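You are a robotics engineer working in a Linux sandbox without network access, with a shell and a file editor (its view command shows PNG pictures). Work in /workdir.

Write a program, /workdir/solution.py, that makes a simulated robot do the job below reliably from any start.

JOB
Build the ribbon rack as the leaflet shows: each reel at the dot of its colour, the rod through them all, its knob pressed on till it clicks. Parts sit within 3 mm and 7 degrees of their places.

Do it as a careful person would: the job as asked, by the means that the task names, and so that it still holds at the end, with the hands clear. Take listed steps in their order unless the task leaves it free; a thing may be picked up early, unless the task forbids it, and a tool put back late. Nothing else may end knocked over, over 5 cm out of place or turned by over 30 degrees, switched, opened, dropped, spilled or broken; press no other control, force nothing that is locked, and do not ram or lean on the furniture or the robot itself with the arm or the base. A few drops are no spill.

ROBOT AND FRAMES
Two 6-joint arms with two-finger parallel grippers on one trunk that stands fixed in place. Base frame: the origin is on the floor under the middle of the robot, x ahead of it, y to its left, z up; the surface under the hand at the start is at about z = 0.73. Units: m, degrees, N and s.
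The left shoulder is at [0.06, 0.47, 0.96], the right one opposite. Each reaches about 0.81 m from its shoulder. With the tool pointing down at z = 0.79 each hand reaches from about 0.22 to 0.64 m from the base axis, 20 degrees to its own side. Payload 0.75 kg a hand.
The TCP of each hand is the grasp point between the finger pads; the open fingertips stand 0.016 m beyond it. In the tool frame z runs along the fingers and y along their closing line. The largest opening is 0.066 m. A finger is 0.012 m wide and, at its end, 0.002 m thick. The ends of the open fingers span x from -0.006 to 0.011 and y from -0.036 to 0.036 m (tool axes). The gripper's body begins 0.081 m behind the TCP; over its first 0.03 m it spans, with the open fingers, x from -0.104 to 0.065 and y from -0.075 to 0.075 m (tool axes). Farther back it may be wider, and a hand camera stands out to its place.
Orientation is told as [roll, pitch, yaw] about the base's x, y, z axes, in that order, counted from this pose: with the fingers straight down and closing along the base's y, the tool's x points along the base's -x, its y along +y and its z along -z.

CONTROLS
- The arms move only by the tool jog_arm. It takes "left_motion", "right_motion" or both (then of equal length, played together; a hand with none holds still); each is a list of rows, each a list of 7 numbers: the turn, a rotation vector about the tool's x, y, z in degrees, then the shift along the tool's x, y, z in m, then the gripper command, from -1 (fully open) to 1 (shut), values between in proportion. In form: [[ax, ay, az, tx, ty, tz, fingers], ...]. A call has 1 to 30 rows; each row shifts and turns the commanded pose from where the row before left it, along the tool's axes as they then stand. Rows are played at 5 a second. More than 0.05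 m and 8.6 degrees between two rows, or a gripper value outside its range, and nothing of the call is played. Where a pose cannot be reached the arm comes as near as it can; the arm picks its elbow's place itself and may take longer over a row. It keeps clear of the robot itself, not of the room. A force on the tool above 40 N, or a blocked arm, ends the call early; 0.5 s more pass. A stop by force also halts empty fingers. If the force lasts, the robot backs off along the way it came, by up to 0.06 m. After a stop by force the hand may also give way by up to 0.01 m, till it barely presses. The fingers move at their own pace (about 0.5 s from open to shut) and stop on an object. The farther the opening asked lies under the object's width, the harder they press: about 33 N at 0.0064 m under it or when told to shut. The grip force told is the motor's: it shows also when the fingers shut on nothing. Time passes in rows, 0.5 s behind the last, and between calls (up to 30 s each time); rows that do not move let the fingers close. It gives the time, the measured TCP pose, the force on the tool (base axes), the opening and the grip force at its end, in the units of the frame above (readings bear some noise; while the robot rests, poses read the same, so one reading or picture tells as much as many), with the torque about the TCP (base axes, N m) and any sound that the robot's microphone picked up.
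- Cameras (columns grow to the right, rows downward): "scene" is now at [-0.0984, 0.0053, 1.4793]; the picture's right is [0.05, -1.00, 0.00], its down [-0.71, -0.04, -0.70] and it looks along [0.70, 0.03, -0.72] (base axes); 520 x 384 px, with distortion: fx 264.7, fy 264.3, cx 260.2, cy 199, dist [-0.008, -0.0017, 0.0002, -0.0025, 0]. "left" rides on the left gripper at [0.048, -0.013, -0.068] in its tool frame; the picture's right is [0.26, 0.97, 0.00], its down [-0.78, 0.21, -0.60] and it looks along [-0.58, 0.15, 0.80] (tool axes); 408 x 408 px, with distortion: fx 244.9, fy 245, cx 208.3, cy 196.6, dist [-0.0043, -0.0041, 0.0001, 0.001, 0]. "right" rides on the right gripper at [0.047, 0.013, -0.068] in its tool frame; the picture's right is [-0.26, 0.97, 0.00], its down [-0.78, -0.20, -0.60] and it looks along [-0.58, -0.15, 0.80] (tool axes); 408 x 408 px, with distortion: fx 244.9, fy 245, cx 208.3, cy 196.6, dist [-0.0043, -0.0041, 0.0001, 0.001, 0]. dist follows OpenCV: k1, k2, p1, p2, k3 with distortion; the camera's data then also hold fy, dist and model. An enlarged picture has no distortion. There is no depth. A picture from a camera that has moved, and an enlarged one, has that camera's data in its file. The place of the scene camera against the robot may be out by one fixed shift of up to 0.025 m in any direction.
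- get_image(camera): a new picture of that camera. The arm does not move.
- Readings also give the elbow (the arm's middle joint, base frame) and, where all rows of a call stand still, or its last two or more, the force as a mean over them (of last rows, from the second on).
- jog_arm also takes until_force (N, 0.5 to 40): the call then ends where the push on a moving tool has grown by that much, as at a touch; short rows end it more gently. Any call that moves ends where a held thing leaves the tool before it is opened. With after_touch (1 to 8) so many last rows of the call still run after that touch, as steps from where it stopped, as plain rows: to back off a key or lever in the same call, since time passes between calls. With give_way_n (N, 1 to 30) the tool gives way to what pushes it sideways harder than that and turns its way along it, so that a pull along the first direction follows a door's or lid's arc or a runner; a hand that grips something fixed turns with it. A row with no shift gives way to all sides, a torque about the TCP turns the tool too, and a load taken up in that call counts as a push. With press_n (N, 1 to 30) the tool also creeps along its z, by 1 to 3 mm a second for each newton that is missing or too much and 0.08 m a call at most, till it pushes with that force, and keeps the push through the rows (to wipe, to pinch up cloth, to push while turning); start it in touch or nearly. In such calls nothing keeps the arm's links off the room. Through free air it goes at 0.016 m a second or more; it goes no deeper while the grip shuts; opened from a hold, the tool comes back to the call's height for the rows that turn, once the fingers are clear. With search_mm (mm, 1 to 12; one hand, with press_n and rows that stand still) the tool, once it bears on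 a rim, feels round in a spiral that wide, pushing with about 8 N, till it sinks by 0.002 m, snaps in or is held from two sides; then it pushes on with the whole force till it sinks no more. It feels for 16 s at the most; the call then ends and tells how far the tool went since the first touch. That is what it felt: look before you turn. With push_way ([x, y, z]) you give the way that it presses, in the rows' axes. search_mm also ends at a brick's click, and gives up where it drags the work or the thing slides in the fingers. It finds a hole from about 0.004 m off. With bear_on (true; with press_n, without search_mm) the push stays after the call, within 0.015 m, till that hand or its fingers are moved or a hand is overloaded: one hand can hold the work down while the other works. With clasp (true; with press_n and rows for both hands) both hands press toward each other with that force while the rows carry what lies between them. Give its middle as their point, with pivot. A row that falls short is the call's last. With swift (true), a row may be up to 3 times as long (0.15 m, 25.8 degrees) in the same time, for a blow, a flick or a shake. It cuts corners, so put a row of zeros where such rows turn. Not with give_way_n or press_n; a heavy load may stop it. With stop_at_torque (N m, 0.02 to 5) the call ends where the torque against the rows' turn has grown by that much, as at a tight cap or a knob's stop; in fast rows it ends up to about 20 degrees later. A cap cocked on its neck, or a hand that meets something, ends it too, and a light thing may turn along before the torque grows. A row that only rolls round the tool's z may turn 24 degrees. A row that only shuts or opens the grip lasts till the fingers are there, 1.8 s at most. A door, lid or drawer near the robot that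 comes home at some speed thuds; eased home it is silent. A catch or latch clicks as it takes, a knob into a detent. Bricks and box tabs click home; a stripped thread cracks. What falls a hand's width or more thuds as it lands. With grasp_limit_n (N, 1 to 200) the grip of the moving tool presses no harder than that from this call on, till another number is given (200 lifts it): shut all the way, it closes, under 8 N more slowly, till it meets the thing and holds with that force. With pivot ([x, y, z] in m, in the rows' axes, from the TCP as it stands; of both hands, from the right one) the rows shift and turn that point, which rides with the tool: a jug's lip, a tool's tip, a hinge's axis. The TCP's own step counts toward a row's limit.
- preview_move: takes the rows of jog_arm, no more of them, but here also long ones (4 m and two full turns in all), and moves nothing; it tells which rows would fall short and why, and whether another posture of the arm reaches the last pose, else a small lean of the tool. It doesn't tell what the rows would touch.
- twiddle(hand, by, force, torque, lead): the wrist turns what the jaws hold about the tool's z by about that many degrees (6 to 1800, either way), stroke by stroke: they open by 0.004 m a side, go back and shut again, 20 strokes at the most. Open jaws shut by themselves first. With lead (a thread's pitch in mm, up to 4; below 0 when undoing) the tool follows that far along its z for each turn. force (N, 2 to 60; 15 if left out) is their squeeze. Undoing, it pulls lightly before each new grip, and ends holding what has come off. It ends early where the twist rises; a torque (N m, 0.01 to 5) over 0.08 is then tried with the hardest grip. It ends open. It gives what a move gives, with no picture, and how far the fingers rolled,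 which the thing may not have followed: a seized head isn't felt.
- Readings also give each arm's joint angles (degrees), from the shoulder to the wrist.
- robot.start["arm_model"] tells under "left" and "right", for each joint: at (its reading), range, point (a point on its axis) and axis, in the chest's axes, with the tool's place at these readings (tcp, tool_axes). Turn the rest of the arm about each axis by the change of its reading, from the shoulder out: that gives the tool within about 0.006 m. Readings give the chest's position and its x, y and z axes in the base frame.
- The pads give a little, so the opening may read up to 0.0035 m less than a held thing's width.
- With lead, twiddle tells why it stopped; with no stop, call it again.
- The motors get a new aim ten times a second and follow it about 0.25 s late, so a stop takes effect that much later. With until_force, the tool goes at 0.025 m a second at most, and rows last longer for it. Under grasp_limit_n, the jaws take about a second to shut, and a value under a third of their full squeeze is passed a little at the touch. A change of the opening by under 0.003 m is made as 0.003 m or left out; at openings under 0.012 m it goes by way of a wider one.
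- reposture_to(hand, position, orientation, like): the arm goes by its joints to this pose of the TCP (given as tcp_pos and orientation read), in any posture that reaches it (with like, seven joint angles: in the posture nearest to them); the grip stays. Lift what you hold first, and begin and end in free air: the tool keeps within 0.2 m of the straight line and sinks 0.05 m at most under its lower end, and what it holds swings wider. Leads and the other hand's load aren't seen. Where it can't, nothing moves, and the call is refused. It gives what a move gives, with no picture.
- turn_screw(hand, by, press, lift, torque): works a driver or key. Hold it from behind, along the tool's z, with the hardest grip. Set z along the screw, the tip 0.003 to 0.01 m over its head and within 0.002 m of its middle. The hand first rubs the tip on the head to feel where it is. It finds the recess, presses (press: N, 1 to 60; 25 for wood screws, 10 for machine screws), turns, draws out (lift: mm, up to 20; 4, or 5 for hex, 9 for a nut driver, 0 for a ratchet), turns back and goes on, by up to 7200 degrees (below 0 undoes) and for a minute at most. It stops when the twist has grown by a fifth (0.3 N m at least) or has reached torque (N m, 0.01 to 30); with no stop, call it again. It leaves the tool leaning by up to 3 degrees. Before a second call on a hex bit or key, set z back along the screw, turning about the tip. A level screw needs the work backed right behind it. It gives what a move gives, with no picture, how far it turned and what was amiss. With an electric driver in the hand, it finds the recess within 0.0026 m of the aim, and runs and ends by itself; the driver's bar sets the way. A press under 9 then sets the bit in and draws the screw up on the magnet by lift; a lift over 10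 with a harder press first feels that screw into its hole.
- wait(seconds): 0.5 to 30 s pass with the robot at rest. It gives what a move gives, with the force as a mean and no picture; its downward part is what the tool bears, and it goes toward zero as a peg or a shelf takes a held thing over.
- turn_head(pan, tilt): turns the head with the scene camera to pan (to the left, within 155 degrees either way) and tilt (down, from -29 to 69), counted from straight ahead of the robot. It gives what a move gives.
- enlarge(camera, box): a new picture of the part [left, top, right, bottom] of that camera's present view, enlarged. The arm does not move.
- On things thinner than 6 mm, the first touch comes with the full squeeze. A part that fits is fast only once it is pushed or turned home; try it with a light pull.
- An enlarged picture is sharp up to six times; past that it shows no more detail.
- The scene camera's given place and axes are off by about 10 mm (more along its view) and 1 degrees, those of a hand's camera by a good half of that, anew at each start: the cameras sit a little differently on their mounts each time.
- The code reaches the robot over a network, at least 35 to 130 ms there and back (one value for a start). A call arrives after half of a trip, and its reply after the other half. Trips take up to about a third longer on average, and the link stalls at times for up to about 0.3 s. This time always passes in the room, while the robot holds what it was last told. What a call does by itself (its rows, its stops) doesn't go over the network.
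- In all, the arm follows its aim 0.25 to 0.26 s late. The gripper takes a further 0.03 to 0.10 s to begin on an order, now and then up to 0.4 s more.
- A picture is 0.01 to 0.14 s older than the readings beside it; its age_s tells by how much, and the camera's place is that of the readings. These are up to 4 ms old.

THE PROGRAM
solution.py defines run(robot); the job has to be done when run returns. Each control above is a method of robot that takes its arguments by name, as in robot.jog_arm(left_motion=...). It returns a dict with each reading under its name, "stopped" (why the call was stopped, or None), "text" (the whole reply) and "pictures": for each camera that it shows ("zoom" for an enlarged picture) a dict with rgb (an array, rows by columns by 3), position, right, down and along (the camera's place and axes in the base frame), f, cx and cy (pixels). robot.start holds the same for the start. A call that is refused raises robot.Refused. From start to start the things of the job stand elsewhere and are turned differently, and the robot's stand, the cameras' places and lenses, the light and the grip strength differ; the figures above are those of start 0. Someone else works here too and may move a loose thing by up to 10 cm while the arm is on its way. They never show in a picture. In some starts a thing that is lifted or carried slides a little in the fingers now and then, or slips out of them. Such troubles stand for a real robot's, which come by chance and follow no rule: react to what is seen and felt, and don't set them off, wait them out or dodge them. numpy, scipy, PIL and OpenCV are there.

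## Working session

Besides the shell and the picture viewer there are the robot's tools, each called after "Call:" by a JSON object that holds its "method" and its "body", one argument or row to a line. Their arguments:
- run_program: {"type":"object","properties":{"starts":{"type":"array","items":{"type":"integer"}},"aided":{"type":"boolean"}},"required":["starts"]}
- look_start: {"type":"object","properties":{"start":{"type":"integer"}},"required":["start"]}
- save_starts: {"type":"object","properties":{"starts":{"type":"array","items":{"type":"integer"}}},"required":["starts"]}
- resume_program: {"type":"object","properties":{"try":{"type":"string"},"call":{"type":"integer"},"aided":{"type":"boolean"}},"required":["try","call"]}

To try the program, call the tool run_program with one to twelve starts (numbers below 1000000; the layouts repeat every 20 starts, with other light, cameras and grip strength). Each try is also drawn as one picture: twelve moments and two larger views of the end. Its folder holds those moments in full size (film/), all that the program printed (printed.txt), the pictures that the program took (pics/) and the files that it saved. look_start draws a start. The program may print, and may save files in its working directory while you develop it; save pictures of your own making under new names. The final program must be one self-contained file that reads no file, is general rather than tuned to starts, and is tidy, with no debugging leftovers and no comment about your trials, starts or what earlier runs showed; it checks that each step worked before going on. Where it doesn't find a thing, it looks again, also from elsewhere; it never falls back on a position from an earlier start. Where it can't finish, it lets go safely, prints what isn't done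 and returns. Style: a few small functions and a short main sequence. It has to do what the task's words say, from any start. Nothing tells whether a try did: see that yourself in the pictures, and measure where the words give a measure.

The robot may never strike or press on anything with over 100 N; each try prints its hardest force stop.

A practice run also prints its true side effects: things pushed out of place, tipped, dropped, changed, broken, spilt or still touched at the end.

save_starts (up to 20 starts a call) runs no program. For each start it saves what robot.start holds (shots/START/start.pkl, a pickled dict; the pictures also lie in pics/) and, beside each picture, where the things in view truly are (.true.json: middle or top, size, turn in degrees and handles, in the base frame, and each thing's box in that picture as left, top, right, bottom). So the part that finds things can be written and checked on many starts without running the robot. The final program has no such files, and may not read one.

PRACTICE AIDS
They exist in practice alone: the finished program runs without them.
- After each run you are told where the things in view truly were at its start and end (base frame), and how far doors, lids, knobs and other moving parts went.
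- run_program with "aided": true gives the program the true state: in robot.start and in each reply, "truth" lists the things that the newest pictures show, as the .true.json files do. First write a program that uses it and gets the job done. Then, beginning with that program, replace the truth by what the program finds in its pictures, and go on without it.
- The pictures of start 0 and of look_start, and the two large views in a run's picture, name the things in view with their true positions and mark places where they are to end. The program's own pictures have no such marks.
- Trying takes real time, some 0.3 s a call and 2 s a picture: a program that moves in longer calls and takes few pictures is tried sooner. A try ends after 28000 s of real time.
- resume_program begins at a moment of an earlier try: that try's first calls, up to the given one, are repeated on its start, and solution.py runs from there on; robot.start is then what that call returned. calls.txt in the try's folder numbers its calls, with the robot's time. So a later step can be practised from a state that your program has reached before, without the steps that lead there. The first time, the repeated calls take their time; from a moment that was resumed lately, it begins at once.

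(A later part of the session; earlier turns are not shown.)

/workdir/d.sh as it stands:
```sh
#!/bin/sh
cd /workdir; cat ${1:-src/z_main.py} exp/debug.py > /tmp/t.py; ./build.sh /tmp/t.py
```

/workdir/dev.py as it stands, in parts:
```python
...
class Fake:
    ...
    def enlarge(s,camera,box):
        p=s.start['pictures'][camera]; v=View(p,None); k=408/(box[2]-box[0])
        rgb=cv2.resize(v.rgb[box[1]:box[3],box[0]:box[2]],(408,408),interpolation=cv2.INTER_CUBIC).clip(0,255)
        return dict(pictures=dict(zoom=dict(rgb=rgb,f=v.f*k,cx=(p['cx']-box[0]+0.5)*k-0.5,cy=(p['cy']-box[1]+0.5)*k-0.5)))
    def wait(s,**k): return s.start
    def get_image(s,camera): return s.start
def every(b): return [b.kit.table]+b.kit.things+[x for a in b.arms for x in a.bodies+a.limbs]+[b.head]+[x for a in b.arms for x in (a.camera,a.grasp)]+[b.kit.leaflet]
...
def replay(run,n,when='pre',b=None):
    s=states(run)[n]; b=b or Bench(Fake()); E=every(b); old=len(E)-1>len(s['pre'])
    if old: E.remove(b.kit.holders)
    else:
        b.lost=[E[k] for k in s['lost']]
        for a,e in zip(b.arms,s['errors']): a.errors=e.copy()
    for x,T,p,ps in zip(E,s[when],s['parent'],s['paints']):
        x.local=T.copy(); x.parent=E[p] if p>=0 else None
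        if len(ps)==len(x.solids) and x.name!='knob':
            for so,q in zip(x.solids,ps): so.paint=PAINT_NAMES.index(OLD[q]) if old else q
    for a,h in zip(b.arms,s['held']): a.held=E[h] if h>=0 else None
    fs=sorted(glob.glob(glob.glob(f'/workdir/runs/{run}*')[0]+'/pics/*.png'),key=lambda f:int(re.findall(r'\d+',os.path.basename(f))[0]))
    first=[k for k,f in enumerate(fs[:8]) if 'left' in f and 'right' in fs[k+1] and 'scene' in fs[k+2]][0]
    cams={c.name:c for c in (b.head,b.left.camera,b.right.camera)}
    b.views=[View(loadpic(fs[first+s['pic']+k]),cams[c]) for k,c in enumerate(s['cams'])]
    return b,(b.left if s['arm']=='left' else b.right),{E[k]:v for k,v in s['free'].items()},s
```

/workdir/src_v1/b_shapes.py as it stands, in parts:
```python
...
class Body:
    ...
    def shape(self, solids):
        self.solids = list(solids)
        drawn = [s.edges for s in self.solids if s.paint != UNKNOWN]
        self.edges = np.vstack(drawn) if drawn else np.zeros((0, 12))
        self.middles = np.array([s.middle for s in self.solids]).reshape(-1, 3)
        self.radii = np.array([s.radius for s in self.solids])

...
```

```bash
cd /workdir && cat mont.py; ls runs/061_start503/pics | grep png | awk -F_ '{print $1" "$2}' | sort -n | awk 'NR%60==0' | head -30; awk '$2>1200 && $2<1600' runs/061_start503/calls.txt | sed -n '1p;$p'; ls runs/061_start503/film; cat runs/061_start503/pics/$(ls runs/061_start503/pics | grep json | sed -n 500p)
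```

```text
import sys
from PIL import Image
out=sys.argv[1]; cols=int(sys.argv[2]); sc=float(sys.argv[3]); fs=sys.argv[4:]
ims=[Image.open(f).convert('RGB') for f in fs]
ims=[i.resize((int(i.width*sc),int(i.height*sc)),Image.LANCZOS) for i in ims]
w=max(i.width for i in ims);h=max(i.height for i in ims)
rows=(len(ims)+cols-1)//cols
M=Image.new('RGB',(w*cols,h*rows))
for k,i in enumerate(ims): M.paste(i,((k%cols)*w,(k//cols)*h))
M.save(out)
155 zoom.png
345 zoom.png
525 right.png
690 right.png
841 left.png
967 right.png
1154 zoom.png
1281 right.png
1410 right.png
1538 zoom.png
1661 zoom.png
1786 right.png
1916 right.png
2040 right.png
2165 right.png
2279 zoom.png
2394 zoom.png
2514 zoom.png
960 1200.4 s jog_arm
1299 1596.6 s enlarge
00_0s.png
01_74s.png
02_137s.png
03_276s.png
04_430s.png
05_730s.png
06_900s.png
07_1234s.png
08_1523s.png
09_2079s.png
10_2427s.png
11_2749s.png
{"position": [0.4608, -0.0974, 0.928], "right": [0.9525, -0.2434, 0.1828], "down": [-0.3044, -0.7786, 0.5487], "along": [0.0087, -0.5782, -0.8158], "f": 244.9, "cx": 208.3, "cy": 196.6, "fy": 245.0, "dist": [-0.0043, -0.0041, 0.0001, 0.001, 0], "model": "radial", "age_s": 0.047}
```

View /workdir/pics/ends_061.png

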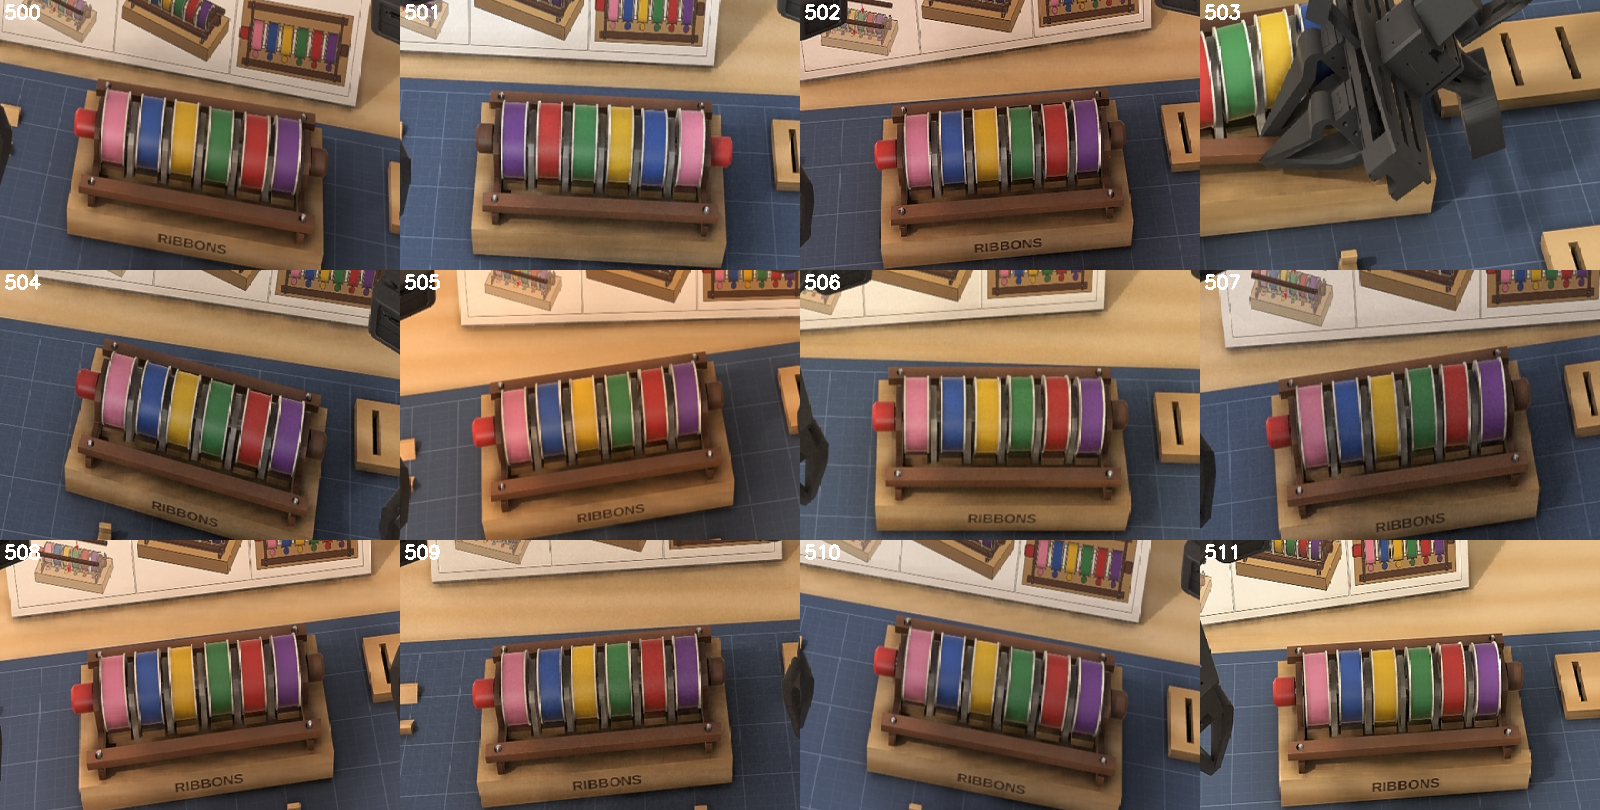

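```bash
cd /workdir && cat > film.py <<'E'
"""film.py RUN t0 t1 [every] [kind]: the program's pictures between two robot times, labelled"""
import sys,glob,re,os,cv2,numpy as np
run=glob.glob(f'/workdir/runs/{sys.argv[1]}*')[0]; t0,t1=map(float,sys.argv[2:4]); every=int(sys.argv[4]) if len(sys.argv)>4 else 1; kind=sys.argv[5] if len(sys.argv)>5 else ''
calls=[l.split() for l in open(run+'/calls.txt')]
shots=[(int(c[0]),float(c[1])) for c in calls if len(c)>3 and c[3] in('get_image','enlarge')]
fs=sorted(glob.glob(run+'/pics/*.png'),key=lambda f:int(re.findall(r'\d+',os.path.basename(f))[0]))
fs=fs[len(fs)-len(shots):]
sel=[(c,t,f) for (c,t),f in zip(shots,fs) if t0<=t<=t1 and kind in os.path.basename(f)][::every][:48]
S=int(os.environ.get('S',200)); cols=1600//S; M=np.zeros((S*((len(sel)+cols-1)//cols),S*cols,3),np.uint8)
for k,(c,t,f) in enumerate(sel):
    im=cv2.imread(f); s=S/max(im.shape[:2]); im=cv2.resize(im,None,fx=s,fy=s,interpolation=cv2.INTER_AREA)[:S,:S]
    cv2.putText(im,f'c{c} {t:.0f}s {os.path.basename(f)[:-4]}',(2,12),0,0.38,(0,255,255),1,cv2.LINE_AA)
    M[k//cols*S:k//cols*S+im.shape[0],k%cols*S:k%cols*S+im.shape[1]]=im
cv2.imwrite('/workdir/pics/film.png',M); print(len(fs),len(shots),len(sel))
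E
python3 film.py 061_start503 1150 1480 3
```

```text
1085 1085 36
```

View /workdir/pics/film.png

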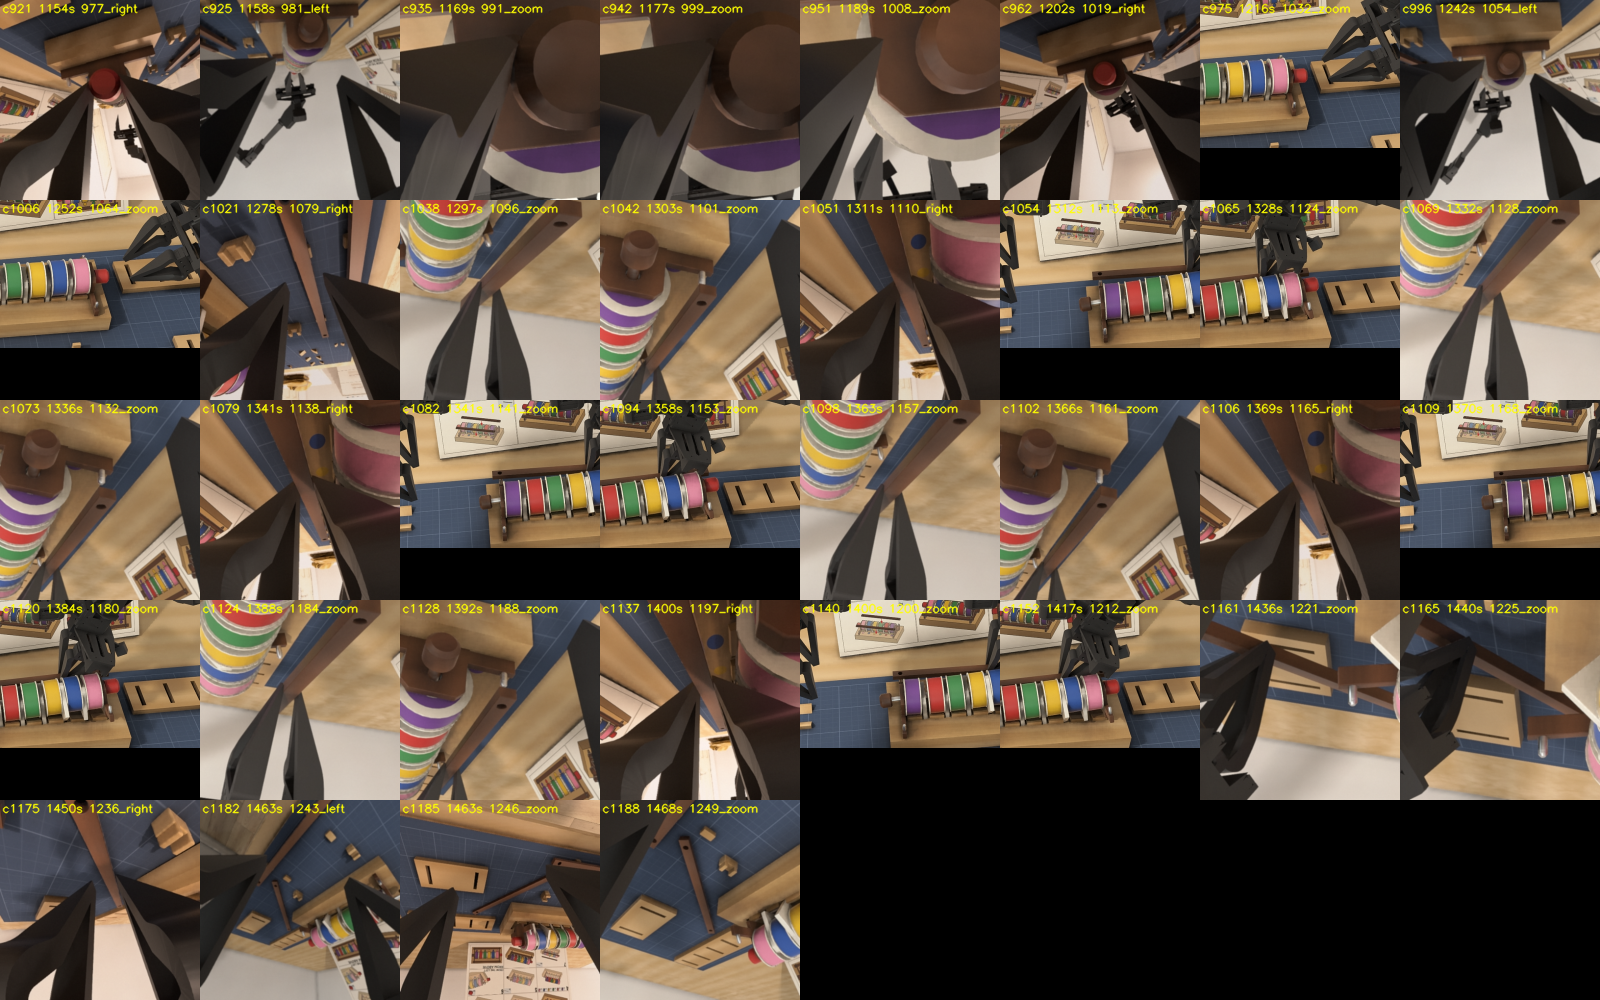

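```bash
cd /workdir && S=320 python3 film.py 061_start503 1195 1313 1; sed -n 955,1025p runs/061_start503/calls.txt | tr '\n' ';'
```

```text
1085 1085 25
955 1194.8 s jog_arm;956 1196.2 s jog_arm;957 1197.4 s jog_arm;958 1198.4 s jog_arm;959 1199.4 s jog_arm;960 1200.4 s jog_arm;961 1201.8 s jog_arm;962 1201.8 s get_image;963 1201.9 s enlarge;964 1204.0 s jog_arm;965 1205.6 s jog_arm;966 1206.6 s jog_arm;967 1208.0 s jog_arm;968 1209.5 s jog_arm;969 1210.3 s jog_arm;970 1212.0 s jog_arm;971 1213.2 s jog_arm;972 1215.0 s jog_arm;973 1216.2 s jog_arm;974 1216.3 s get_image;975 1216.4 s enlarge;976 1218.4 s jog_arm;977 1220.0 s jog_arm;978 1220.9 s jog_arm;979 1222.3 s jog_arm;980 1222.4 s get_image;981 1222.5 s enlarge;982 1224.5 s jog_arm;983 1226.2 s jog_arm;984 1227.2 s jog_arm;985 1228.2 s jog_arm;986 1229.2 s jog_arm;987 1230.2 s jog_arm;988 1231.2 s jog_arm;989 1232.7 s jog_arm;990 1234.4 s jog_arm;991 1236.0 s jog_arm;992 1238.0 s jog_arm;993 1239.2 s jog_arm;994 1241.2 s jog_arm;995 1242.4 s jog_arm;996 1242.4 s get_image;997 1242.5 s enlarge;998 1244.6 s jog_arm;999 1246.4 s jog_arm;1000 1247.4 s jog_arm;1001 1248.4 s jog_arm;1002 1249.3 s jog_arm;1003 1250.3 s jog_arm;1004 1251.7 s jog_arm;1005 1251.8 s get_image;1006 1251.9 s enlarge;1007 1253.8 s jog_arm;1008 1255.4 s jog_arm;1009 1257.0 s jog_arm;1010 1258.6 s jog_arm;1011 1260.2 s jog_arm;1012 1262.2 s jog_arm;1013 1263.4 s jog_arm;1014 1265.5 s jog_arm;1015 1266.7 s jog_arm;1016 1270.1 s jog_arm;1017 1274.5 s jog_arm;1018 1274.6 s get_image;1019 1275.5 s get_image;1020 1277.4 s jog_arm;1021 1277.5 s get_image;1022 1279.0 s jog_arm;1023 1280.0 s jog_arm;1024 1281.0 s jog_arm;1025 1281.9 s jog_arm;
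```

View /workdir/pics/film.png

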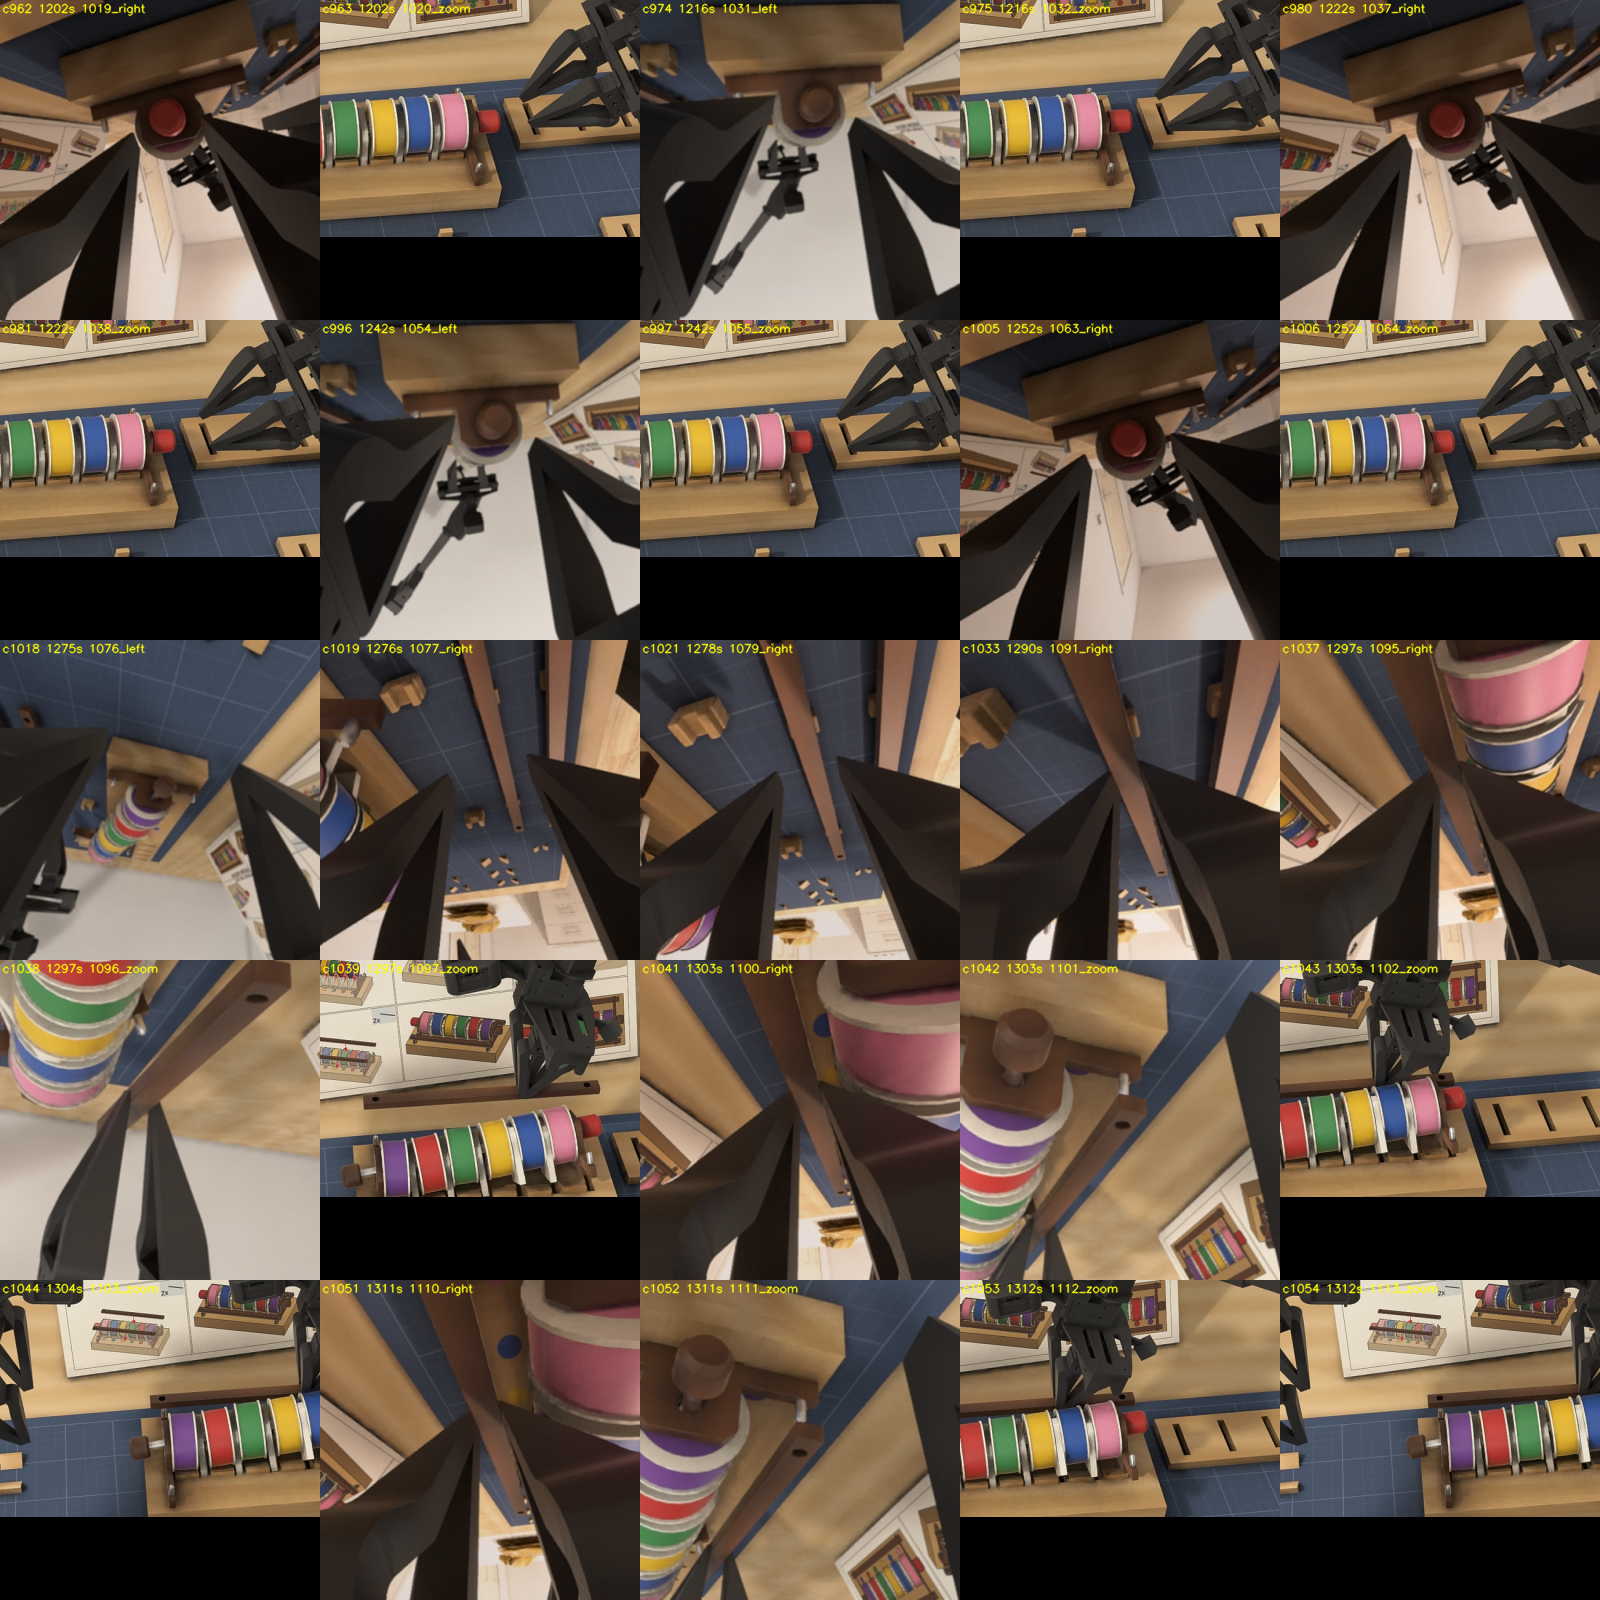

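```bash
cd /workdir && cp solution.py /workdir/clean_061.py && cp -r src src_v11 && cat r.sh exp/r0.py exp/r12.py; for f in runs/04[0-9]_*/log.txt runs/05[0-9]_*/log.txt runs/060*/log.txt; do n=$(grep -c 'both c' $f); echo -n "$(echo $f | cut -d/ -f2 | sed 's/_start/:/')=$((n/2)) "; done; echo
cat > solution.py <<'E'
import numpy as np
def run(robot):
    print(robot.start['text'])
    for cam in ('scene','left','right'):
        robot.get_image(camera=cam)
    robot.enlarge(camera='scene',box=[250,170,400,280])
    robot.enlarge(camera='scene',box=[320,185,390,255])
    robot.enlarge(camera='scene',box=[250,185,320,255])
    for cam in ('left','right'):
        robot.enlarge(camera=cam,box=[104,40,304,240])
    print(robot.wait(seconds=0.5)['text'])
E
```

```text
#!/bin/sh
cd /workdir; cat src/z_main.py exp/r0.py exp/$1.py > /tmp/u.py; ./d.sh /tmp/u.py

def resumed(robot,run,n,call,shut=()):
    import glob
    def load(name):
        f=open(glob.glob(f'/workdir/runs/{run}*/{name}.pkl')[0],'rb'); out=[]
        while True:
            try: out.append(pickle.load(f))
            except EOFError: return out
    b=Bench(robot); E=every(b); s=[s for s in load('states') if s['n']==n][0]
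    for x,T,p,ps in zip(E,s['post'],s['parent'],s['paints']):
        if not any(x in a.bodies+a.limbs for a in b.arms): x.local=T.copy(); x.parent=E[p] if p>=0 else None
        for so,q in zip(x.solids,ps): so.paint=q
    for a,e,h in zip(b.arms,s['errors'],s['held']):
        a.errors=e.copy(); a.doubt=np.diag([.1,.1,.1,.2,.2,.3,1,1,.5,.1])**2; a.held=E[h] if h>=0 else None; a.reckon()
        js=[j['arms'][a.name] for j in load('jogs') if j['c']<=call and a.name in j['arms']]
        if js and np.abs(js[-1]['rows'][-1]-a.q).max()<3: a.aim=js[-1]['rows'][-1].copy()
        a.width=0 if a.held or a.name in shut else a.opening
    return b
def reels_of(kit):
    dots=[s for s in kit.base.solids if s.paint in COLOURS]
    return [[r for r in kit.reels if any(s.paint==d.paint for s in r.solids)][0] for d in dots]
def run(robot):
    b=resumed(robot,'057_start232',89,374); kit=b.kit
    steps=leaflet_steps(kit,reels_of(kit),False)[0][:7]
    b.lost.append(open_steps(steps)[0].part)
    rise(b); step_aside(b); b.find_leaflet()
    try: work(b,steps)
    except Stuck as e: print('stuck',e)
    withdraw(b)
040:40=13 040:48=1 040:49=1 040:51=2 040:53=1 040:63=2 040:72=1 040:75=5 041:40=3 042:40=6 043:40=8 044:40=6 045:40=5 046:121=1 046:44=3 046:45=3 046:46=3 046:47=3 046:50=1 046:54=2 046:56=4 046:57=1 046:58=1 046:62=1 046:79=1 047:58=1 048:58=4 049:58=4 050:200=4 050:201=1 050:202=3 050:203=3 050:204=0 050:205=1 050:206=3 050:207=3 050:208=1 050:209=1 050:210=3 050:211=2 054:208=0 055:212=2 055:213=3 055:214=3 055:215=1 055:216=2 055:217=2 055:218=3 055:219=2 055:304=1 055:305=3 055:323=2 055:324=2 056:220=3 056:221=3 056:222=0 056:223=2 056:224=3 056:225=3 056:226=1 056:227=1 056:228=3 056:229=3 056:230=1 056:231=2 057:222=2 057:232=0 057:233=1 057:234=1 057:235=3 057:236=1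 057:237=3 057:238=3 057:239=1 057:240=1 057:241=2 057:243=3 058:244=1 058:245=3 058:246=2 058:247=2 058:248=2 058:249=2 058:250=1 058:251=3 058:252=3 058:253=3 058:258=2 058:261=1 059:232=0 060:254=1 060:255=3 060:256=1 060:257=2 060:259=1 060:260=1 060:262=1 060:263=3 060:265=3 060:270=1 060:271=3 060:272=3 
```

Call:
{"method": "resume_program", "body": {
  "try": "061_start503",
  "call": 1010
}}

```text
start 503: the program ran to its end; ended at 1260 s after 9 calls; force stops 0; side effects: rr knob is still touched; picture: runs/062_start503/film.png
truly, at the start (base frame, m): ribbon rack base middle [0.547, -0.148, 0.759], turned 88.0 degrees; rack end middle [0.392, -0.369, 0.766], turned -90.0 degrees; rack end middle [0.392, -0.459, 0.766], turned -90.0 degrees; rack divider middle [0.557, -0.319, 0.766], turned -90.0 degrees; rack divider middle [0.557, -0.367, 0.766], turned -90.0 degrees; rack divider middle [0.557, -0.415, 0.766], turned -90.0 degrees; rack divider middle [0.557, -0.463, 0.766], turned -90.0 degrees; rack divider middle [0.557, -0.511, 0.766], turned -90.0 degrees; ribbon reel middle [0.422, 0.186, 0.767], turned 0.0 degrees; ribbon reel middle [0.546, 0.111, 0.767], turned 0.0 degrees; ribbon reel middle [0.422, 0.261, 0.767], turned 0.0 degrees; ribbon reel middle [0.547, 0.261, 0.767], turned 0.0 degrees; ribbon reel middle [0.421, 0.111, 0.767], turned 0.0 degrees; ribbon reel middle [0.547, 0.186, 0.767], turned 0.0 degrees; reel rod middle [0.411, -0.12, 0.755], turned 180.0 degrees; guide rail middle [0.364, -0.119, 0.75], turned -90.0 degrees
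truly, at the end (base frame, m): ribbon rack base middle [0.518, -0.134, 0.759], turned 89.0 degrees; rack end middle [0.52, -0.034, 0.786], turned -91.0 degrees; rack end middle [0.517, -0.237, 0.788], turned -91.0 degrees; rack divider middle [0.52, -0.067, 0.786], turned -91.0 degrees; rack divider middle [0.519, -0.101, 0.786], turned -91.0 degrees; rack divider middle [0.518, -0.135, 0.786], turned -91.0 degrees; rack divider middle [0.518, -0.169, 0.787], turned -91.0 degrees; rack divider middle [0.517, -0.203, 0.787], turned -91.0 degrees; ribbon reel middle [0.515, -0.221, 0.799], turned 0.0 degrees; ribbon reel middle [0.517, -0.187, 0.799], turned 0.0 degrees; ribbon reel middle [0.517, -0.153, 0.799], turned 0.0 degrees; ribbon reel middle [0.519, -0.116, 0.799], turned 179.0 degrees; ribbon reel middle [0.518, -0.083, 0.799], turned 179.0 degrees; ribbon reel middle [0.52, -0.052, 0.799], turned -1.0 degrees; reel rod middle [0.519, -0.135, 0.8], turned 173.0 degrees; guide rail middle [0.364, -0.119, 0.75], turned -90.0 degrees
t: 1258.6
left_tcp_pos: [0.5107, -0.0077, 0.806]
left_orientation: [29.4, -50.5, -117.5]
left_wrist_force: [0.7, -0.9, -0.8]
left_ft_torque: [0.01, 0.0, 0.01]
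left_opening: 0.0
left_finger_force: 25.6
left_joint angles: [36.3, 54.8, 0.0, 69.1, 77.3, 37.1, -125.4]
left_elbow: [0.2851, 0.304, 1.0841]
right_tcp_pos: [0.4952, -0.2695, 0.7955]
right_orientation: [1.3, -52.4, 90.8]
right_wrist_force: [-3.3, -0.3, 0.7]
right_ft_torque: [0.04, -0.03, -0.06]
right_opening: 0.0
right_finger_force: 26.2
right_joint angles: [5.5, 42.2, 0.0, 96.4, 64.8, 61.0, -130.0]
right_elbow: [0.3051, -0.446, 1.142]
left joints allow a turn about the tool's z of: [50.0, -300.0]
right joints allow a turn about the tool's z of: [300.0, -40.0]
chest position: [-0.0001, -0.0001, 0.96]
chest axes: [[1.0, 0.0, 0.0], [0.0, 1.0, 0.0], [0.0, 0.0, 1.0]]
head pan, tilt: [-5.7, 45.8]
heard: snap
stops so far: 3
stopped in row 5 (left hand): the arm was blocked (hand on something outside); the commanded pose is now the measured one
t: 1260.3
left_tcp_pos: [0.5108, -0.0074, 0.806]
left_orientation: [29.4, -50.5, -117.5]
left_wrist_force: [0.3, 0.3, 0.2]
left_mean force: [0.55, -0.32, -0.37]
left_ft_torque: [-0.02, 0.01, 0.01]
left_opening: 0.0
left_finger_force: 26.1
left_joint angles: [36.3, 54.8, 0.0, 69.1, 77.3, 37.1, -125.4]
left_elbow: [0.2851, 0.304, 1.0841]
right_tcp_pos: [0.4955, -0.2695, 0.7957]
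right_orientation: [1.3, -52.4, 90.8]
right_wrist_force: [-1.9, 0.0, 0.5]
right_mean force: [-1.97, 0.49, 0.85]
right_ft_torque: [0.04, -0.04, -0.09]
right_opening: 0.0
right_finger_force: 26.1
right_joint angles: [5.5, 42.2, 0.0, 96.3, 64.8, 61.0, -130.0]
right_elbow: [0.3051, -0.446, 1.142]
chest position: [0.0, -0.0001, 0.96]
chest axes: [[1.0, 0.0, 0.0], [0.0, 1.0, 0.0], [0.0, 0.0, 1.0]]
head pan, tilt: [-5.7, 45.8]
stops so far: 3
```

```bash
cd /workdir; cp clean_061.py solution.py; ls runs/062_start503/pics | grep png; python3 mont.py pics/m.png 4 1 $(ls runs/062_start503/pics/*.png | tail -8)
```

```text
1071_scene.png
1072_left.png
1073_right.png
1074_zoom.png
1075_zoom.png
1076_zoom.png
1077_zoom.png
1078_zoom.png
```

View /workdir/pics/m.png

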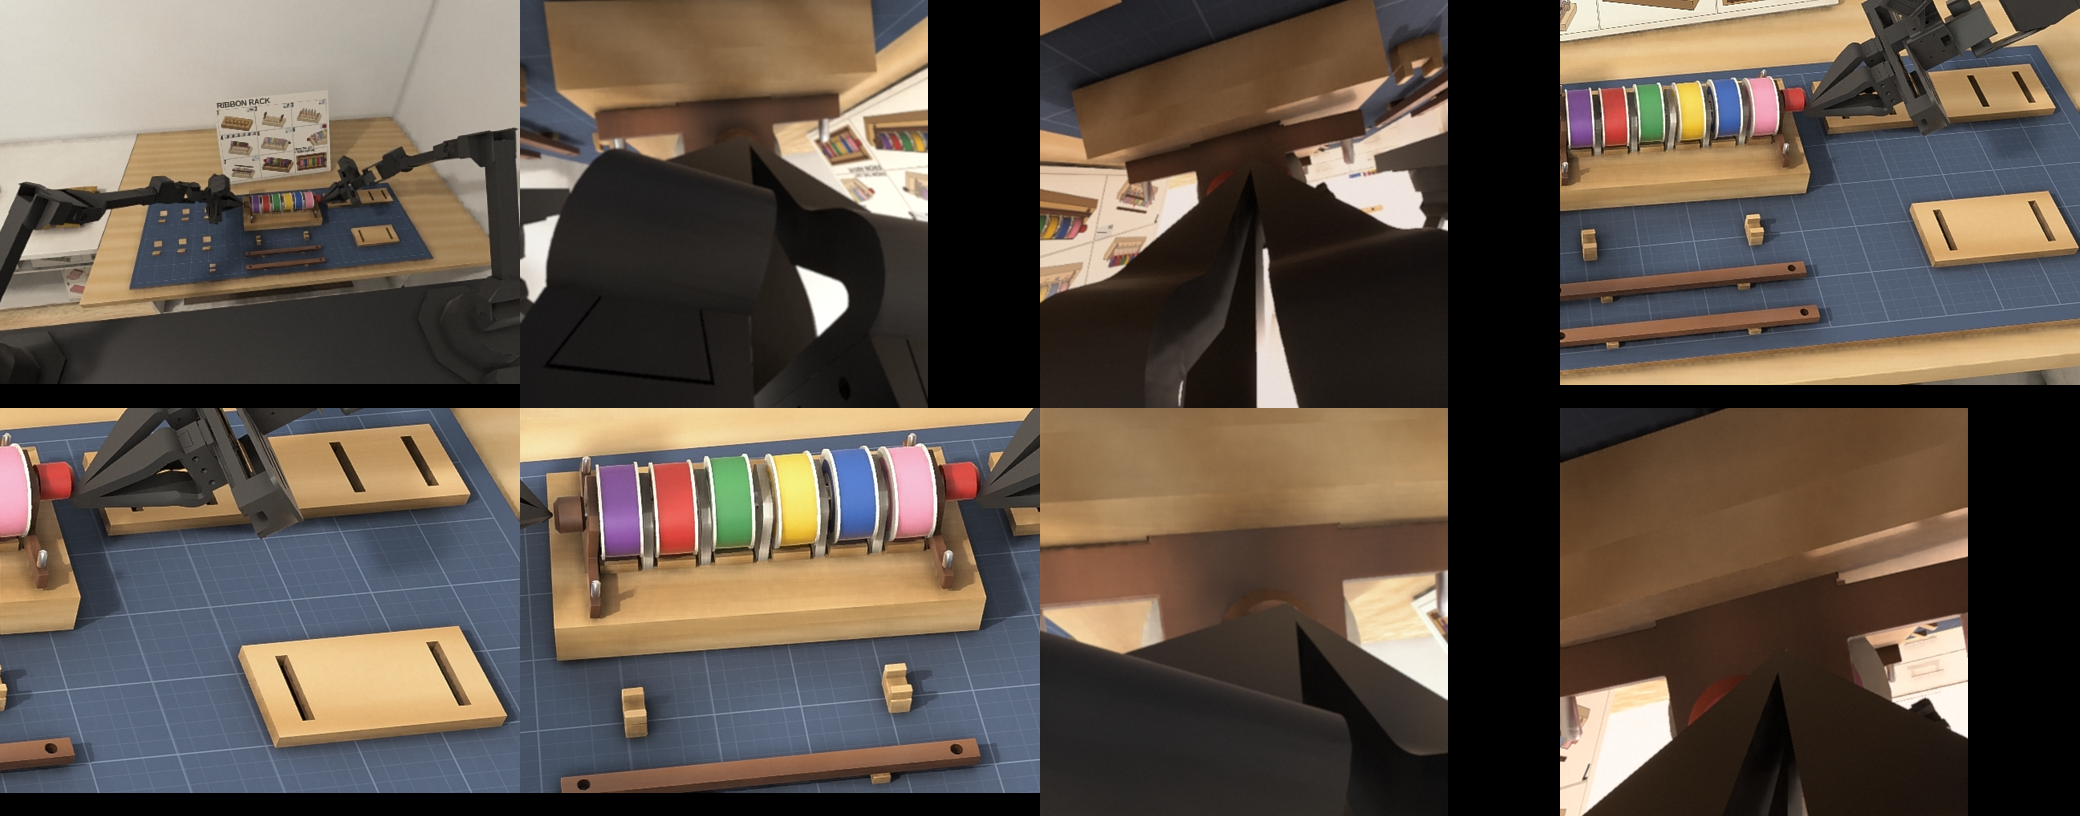

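```bash
cd /workdir && cat > solution.py <<'E'
import numpy as np
def look(robot):
    robot.enlarge(camera='scene',box=[235,165,375,255])
    for cam in ('left','right'):
        robot.get_image(camera=cam)
def brief(r):
    print({k:r[k] for k in r if k.endswith(('tcp_pos','wrist_force','orientation'))}, r['stopped'], r.get('heard'))
def run(robot):
    print(robot.start['text'])
    look(robot)
    brief(robot.jog_arm(left_motion=[[0,0,0,0,0,-0.005,1]]*6))
    look(robot)
    brief(robot.jog_arm(right_motion=[[0,0,0,0,0,-0.005,1]]*6))
    look(robot)
E
grep -h -B1 -A3 'TEXT.*blocked' runs/0[56]*/log.txt | grep -A1 TEXT | cut -c1-220 | head -40; grep -c 'TEXT.*blocked' runs/0[56]*/log.txt | grep -v ':0'
```

```text
   TEXT 830 stopped in row 5 (right hand): the arm was blocked (hand on something outside); the commanded pose is now the measured one
   both c830 [-0.1, 0.6, -1.0] [-0.1, -0.9, -0.6] None stopped in row 5 (right hand): the arm was blocked (hand on something outside); the commanded pose is now the measured one
--
   TEXT 853 heard: snap | stopped in row 5 (right hand): the arm was blocked (hand on something outside); the commanded pose is now the measured one
   both c853 [1.0, -0.1, -0.4] [1.6, -0.8, 1.7] snap stopped in row 5 (right hand): the arm was blocked (hand on something outside); the commanded pose is now the measured one
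--
   TEXT 827 heard: snap | stopped in row 5 (right hand): the arm was blocked (hand on something outside); the commanded pose is now the measured one
   both c827 [-0.4, 1.0, 0.5] [0.4, -1.1, -0.6] snap stopped in row 5 (right hand): the arm was blocked (hand on something outside); the commanded pose is now the measured one
--
   TEXT 1000 heard: snap | stopped in row 5 (left hand): the arm was blocked (hand on something outside); the commanded pose is now the measured one
   both c1000 [2.2, -0.6, 0.3] [-0.9, 0.2, -0.8] snap stopped in row 5 (left hand): the arm was blocked (hand on something outside); the commanded pose is now the measured one
--
   TEXT 866 heard: snap | stopped in row 5 (right hand): the arm was blocked (hand on something outside); the commanded pose is now the measured one
   both c866 [-1.0, 0.7, -0.7] [0.1, -1.5, 0.2] snap stopped in row 5 (right hand): the arm was blocked (hand on something outside); the commanded pose is now the measured one
--
   TEXT 794 heard: snap | stopped in row 5 (left hand): the arm was blocked (hand on something outside); the commanded pose is now the measured one
   both c794 [-0.8, 1.0, 0.1] [-0.7, -0.4, 0.8] snap stopped in row 5 (left hand): the arm was blocked (hand on something outside); the commanded pose is now the measured one
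--
   TEXT 862 heard: snap | stopped in row 5 (right hand): the arm was blocked (hand on something outside); the commanded pose is now the measured one
   both c862 [-1.3, 1.9, 1.2] [-1.6, -2.4, 0.7] snap stopped in row 5 (right hand): the arm was blocked (hand on something outside); the commanded pose is now the measured one
--
   TEXT 809 heard: snap | stopped in row 5 (right hand): the arm was blocked (hand on something outside); the commanded pose is now the measured one
   both c809 [1.1, 0.5, -1.0] [0.7, -0.1, 0.0] snap stopped in row 5 (right hand): the arm was blocked (hand on something outside); the commanded pose is now the measured one
--
   TEXT 843 heard: snap | stopped in row 5 (right hand): the arm was blocked (hand on something outside); the commanded pose is now the measured one
   both c843 [0.7, 0.8, -1.0] [0.2, -1.1, 0.8] snap stopped in row 5 (right hand): the arm was blocked (hand on something outside); the commanded pose is now the measured one
--
   TEXT 791 heard: snap | stopped in row 5 (left hand): the arm was blocked (hand on something outside); the commanded pose is now the measured one
   both c791 [0.4, 1.1, 0.3] [-0.3, -0.7, 0.0] snap stopped in row 5 (left hand): the arm was blocked (hand on something outside); the commanded pose is now the measured one
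--
   TEXT 782 heard: snap | stopped in row 5 (right hand): the arm was blocked (hand on something outside); the commanded pose is now the measured one
   both c782 [0.2, 1.2, -0.4] [1.1, -0.5, -0.2] snap stopped in row 5 (right hand): the arm was blocked (hand on something outside); the commanded pose is now the measured one
--
   TEXT 901 heard: snap | stopped in row 5 (right hand): the arm was blocked (hand on something outside); the commanded pose is now the measured one
   both c901 [-0.4, 1.3, 1.0] [-0.7, -1.5, 0.8] snap stopped in row 5 (right hand): the arm was blocked (hand on something outside); the commanded pose is now the measured one
--
   TEXT 925 heard: snap | stopped in row 5 (right hand): the arm was blocked (hand on something outside); the commanded pose is now the measured one
   both c925 [-0.1, 1.7, 0.4] [-0.5, -1.0, 0.0] snap stopped in row 5 (right hand): the arm was blocked (hand on something outside); the commanded pose is now the measured one
--
   TEXT 791 heard: snap | stopped in row 5 (left hand): the arm was blocked (hand on something outside); the commanded pose is now the measured one
runs/050_start200/log.txt:2
runs/050_start202/log.txt:1
runs/050_start203/log.txt:1
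runs/050_start206/log.txt:1
runs/050_start207/log.txt:1
runs/050_start210/log.txt:1
runs/055_start213/log.txt:1
runs/055_start214/log.txt:1
runs/055_start218/log.txt:1
runs/055_start305/log.txt:1
runs/056_start220/log.txt:1
runs/056_start221/log.txt:1
runs/056_start224/log.txt:1
runs/056_start225/log.txt:1
runs/056_start228/log.txt:1
runs/056_start229/log.txt:1
runs/057_start235/log.txt:1
runs/057_start237/log.txt:1
runs/057_start238/log.txt:1
runs/057_start243/log.txt:1
runs/058_start245/log.txt:1
runs/058_start251/log.txt:1
runs/058_start252/log.txt:1
runs/058_start253/log.txt:1
runs/060_start255/log.txt:1
runs/060_start263/log.txt:1
runs/060_start265/log.txt:1
runs/060_start271/log.txt:1
runs/060_start272/log.txt:1
```

Call:
{"method": "resume_program", "body": {
  "try": "061_start503",
  "call": 1011
}}

```text
start 503: the program ran to its end; ended at 1265 s after 11 calls; force stops 0; side effects: rr knob is still touched; picture: runs/063_start503/film.png
truly, at the start (base frame, m): ribbon rack base middle [0.547, -0.148, 0.759], turned 88.0 degrees; rack end middle [0.392, -0.369, 0.766], turned -90.0 degrees; rack end middle [0.392, -0.459, 0.766], turned -90.0 degrees; rack divider middle [0.557, -0.319, 0.766], turned -90.0 degrees; rack divider middle [0.557, -0.367, 0.766], turned -90.0 degrees; rack divider middle [0.557, -0.415, 0.766], turned -90.0 degrees; rack divider middle [0.557, -0.463, 0.766], turned -90.0 degrees; rack divider middle [0.557, -0.511, 0.766], turned -90.0 degrees; ribbon reel middle [0.422, 0.186, 0.767], turned 0.0 degrees; ribbon reel middle [0.546, 0.111, 0.767], turned 0.0 degrees; ribbon reel middle [0.422, 0.261, 0.767], turned 0.0 degrees; ribbon reel middle [0.547, 0.261, 0.767], turned 0.0 degrees; ribbon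 reel middle [0.421, 0.111, 0.767], turned 0.0 degrees; ribbon reel middle [0.547, 0.186, 0.767], turned 0.0 degrees; reel rod middle [0.411, -0.12, 0.755], turned 180.0 degrees; guide rail middle [0.364, -0.119, 0.75], turned -90.0 degrees
truly, at the end (base frame, m): ribbon rack base middle [0.517, -0.141, 0.759], turned 89.0 degrees; rack end middle [0.518, -0.043, 0.786], turned -91.0 degrees; rack end middle [0.515, -0.244, 0.791], turned -91.0 degrees; rack divider middle [0.518, -0.075, 0.787], turned -91.0 degrees; rack divider middle [0.517, -0.108, 0.787], turned -91.0 degrees; rack divider middle [0.517, -0.142, 0.788], turned -91.0 degrees; rack divider middle [0.516, -0.176, 0.789], turned -91.0 degrees; rack divider middle [0.516, -0.21, 0.79], turned -91.0 degrees; ribbon reel middle [0.515, -0.228, 0.801], turned -9.0 degrees; ribbon reel middle [0.515, -0.194, 0.8], turned -5.0 degrees; ribbon reel middle [0.517, -0.16, 0.799], turned -3.0 degrees; ribbon reel middle [0.518, -0.123, 0.799], turned 179.0 degrees; ribbon reel middle [0.517, -0.092, 0.799], turned 166.0 degrees; ribbon reel middle [0.519, -0.061, 0.8], turned 32.0 degrees; reel rod middle [0.516, -0.145, 0.802], turned 158.0 degrees; guide rail middle [0.364, -0.119, 0.75], turned -90.0 degrees
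t: 1260.2
left_tcp_pos: [0.5112, -0.0066, 0.8049]
left_orientation: [29.6, -50.1, -117.7]
left_wrist_force: [0.5, -1.0, -0.4]
left_ft_torque: [0.01, 0.0, -0.02]
left_opening: 0.0
left_finger_force: 25.6
left_joint angles: [36.3, 54.8, 0.0, 69.2, 77.1, 36.9, -125.6]
left_elbow: [0.2851, 0.304, 1.0841]
right_tcp_pos: [0.4961, -0.2696, 0.7931]
right_orientation: [1.5, -52.3, 90.9]
right_wrist_force: [-6.6, -0.3, 4.0]
right_ft_torque: [0.08, -0.04, -0.05]
right_opening: 0.0
right_finger_force: 26.2
right_joint angles: [5.5, 42.7, 0.0, 95.9, 64.5, 61.1, -129.9]
right_elbow: [0.3061, -0.446, 1.14]
left joints allow a turn about the tool's z of: [50.0, -300.0]
right joints allow a turn about the tool's z of: [300.0, -40.0]
chest position: [-0.0001, -0.0001, 0.96]
chest axes: [[1.0, 0.0, 0.0001], [0.0, 1.0, 0.0], [-0.0001, 0.0, 1.0]]
head pan, tilt: [-5.7, 45.8]
stops so far: 3
{'left_tcp_pos': [0.5022, 0.0154, 0.8113], 'left_orientation': [28.0, -49.8, -116.7], 'left_wrist_force': [2.4, -2.3, -1.6], 'right_tcp_pos': [0.4956, -0.2692, 0.7921], 'right_orientation': [1.6, -52.3, 90.9], 'right_wrist_force': [-6.3, -0.7, 4.2]} None None
{'left_tcp_pos': [0.5021, 0.0157, 0.8114], 'left_orientation': [27.9, -49.8, -116.7], 'left_wrist_force': [2.1, -1.4, -1.5], 'right_tcp_pos': [0.4922, -0.2782, 0.8006], 'right_orientation': [2.9, -52.2, 91.2], 'right_wrist_force': [1.9, 7.0, -2.9]} None None
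```

```bash
cd /workdir; cp clean_061.py solution.py; python3 mont.py pics/m.png 3 1 $(ls runs/063_start503/pics/*.png | tail -9)
```

```text
(no output)
```

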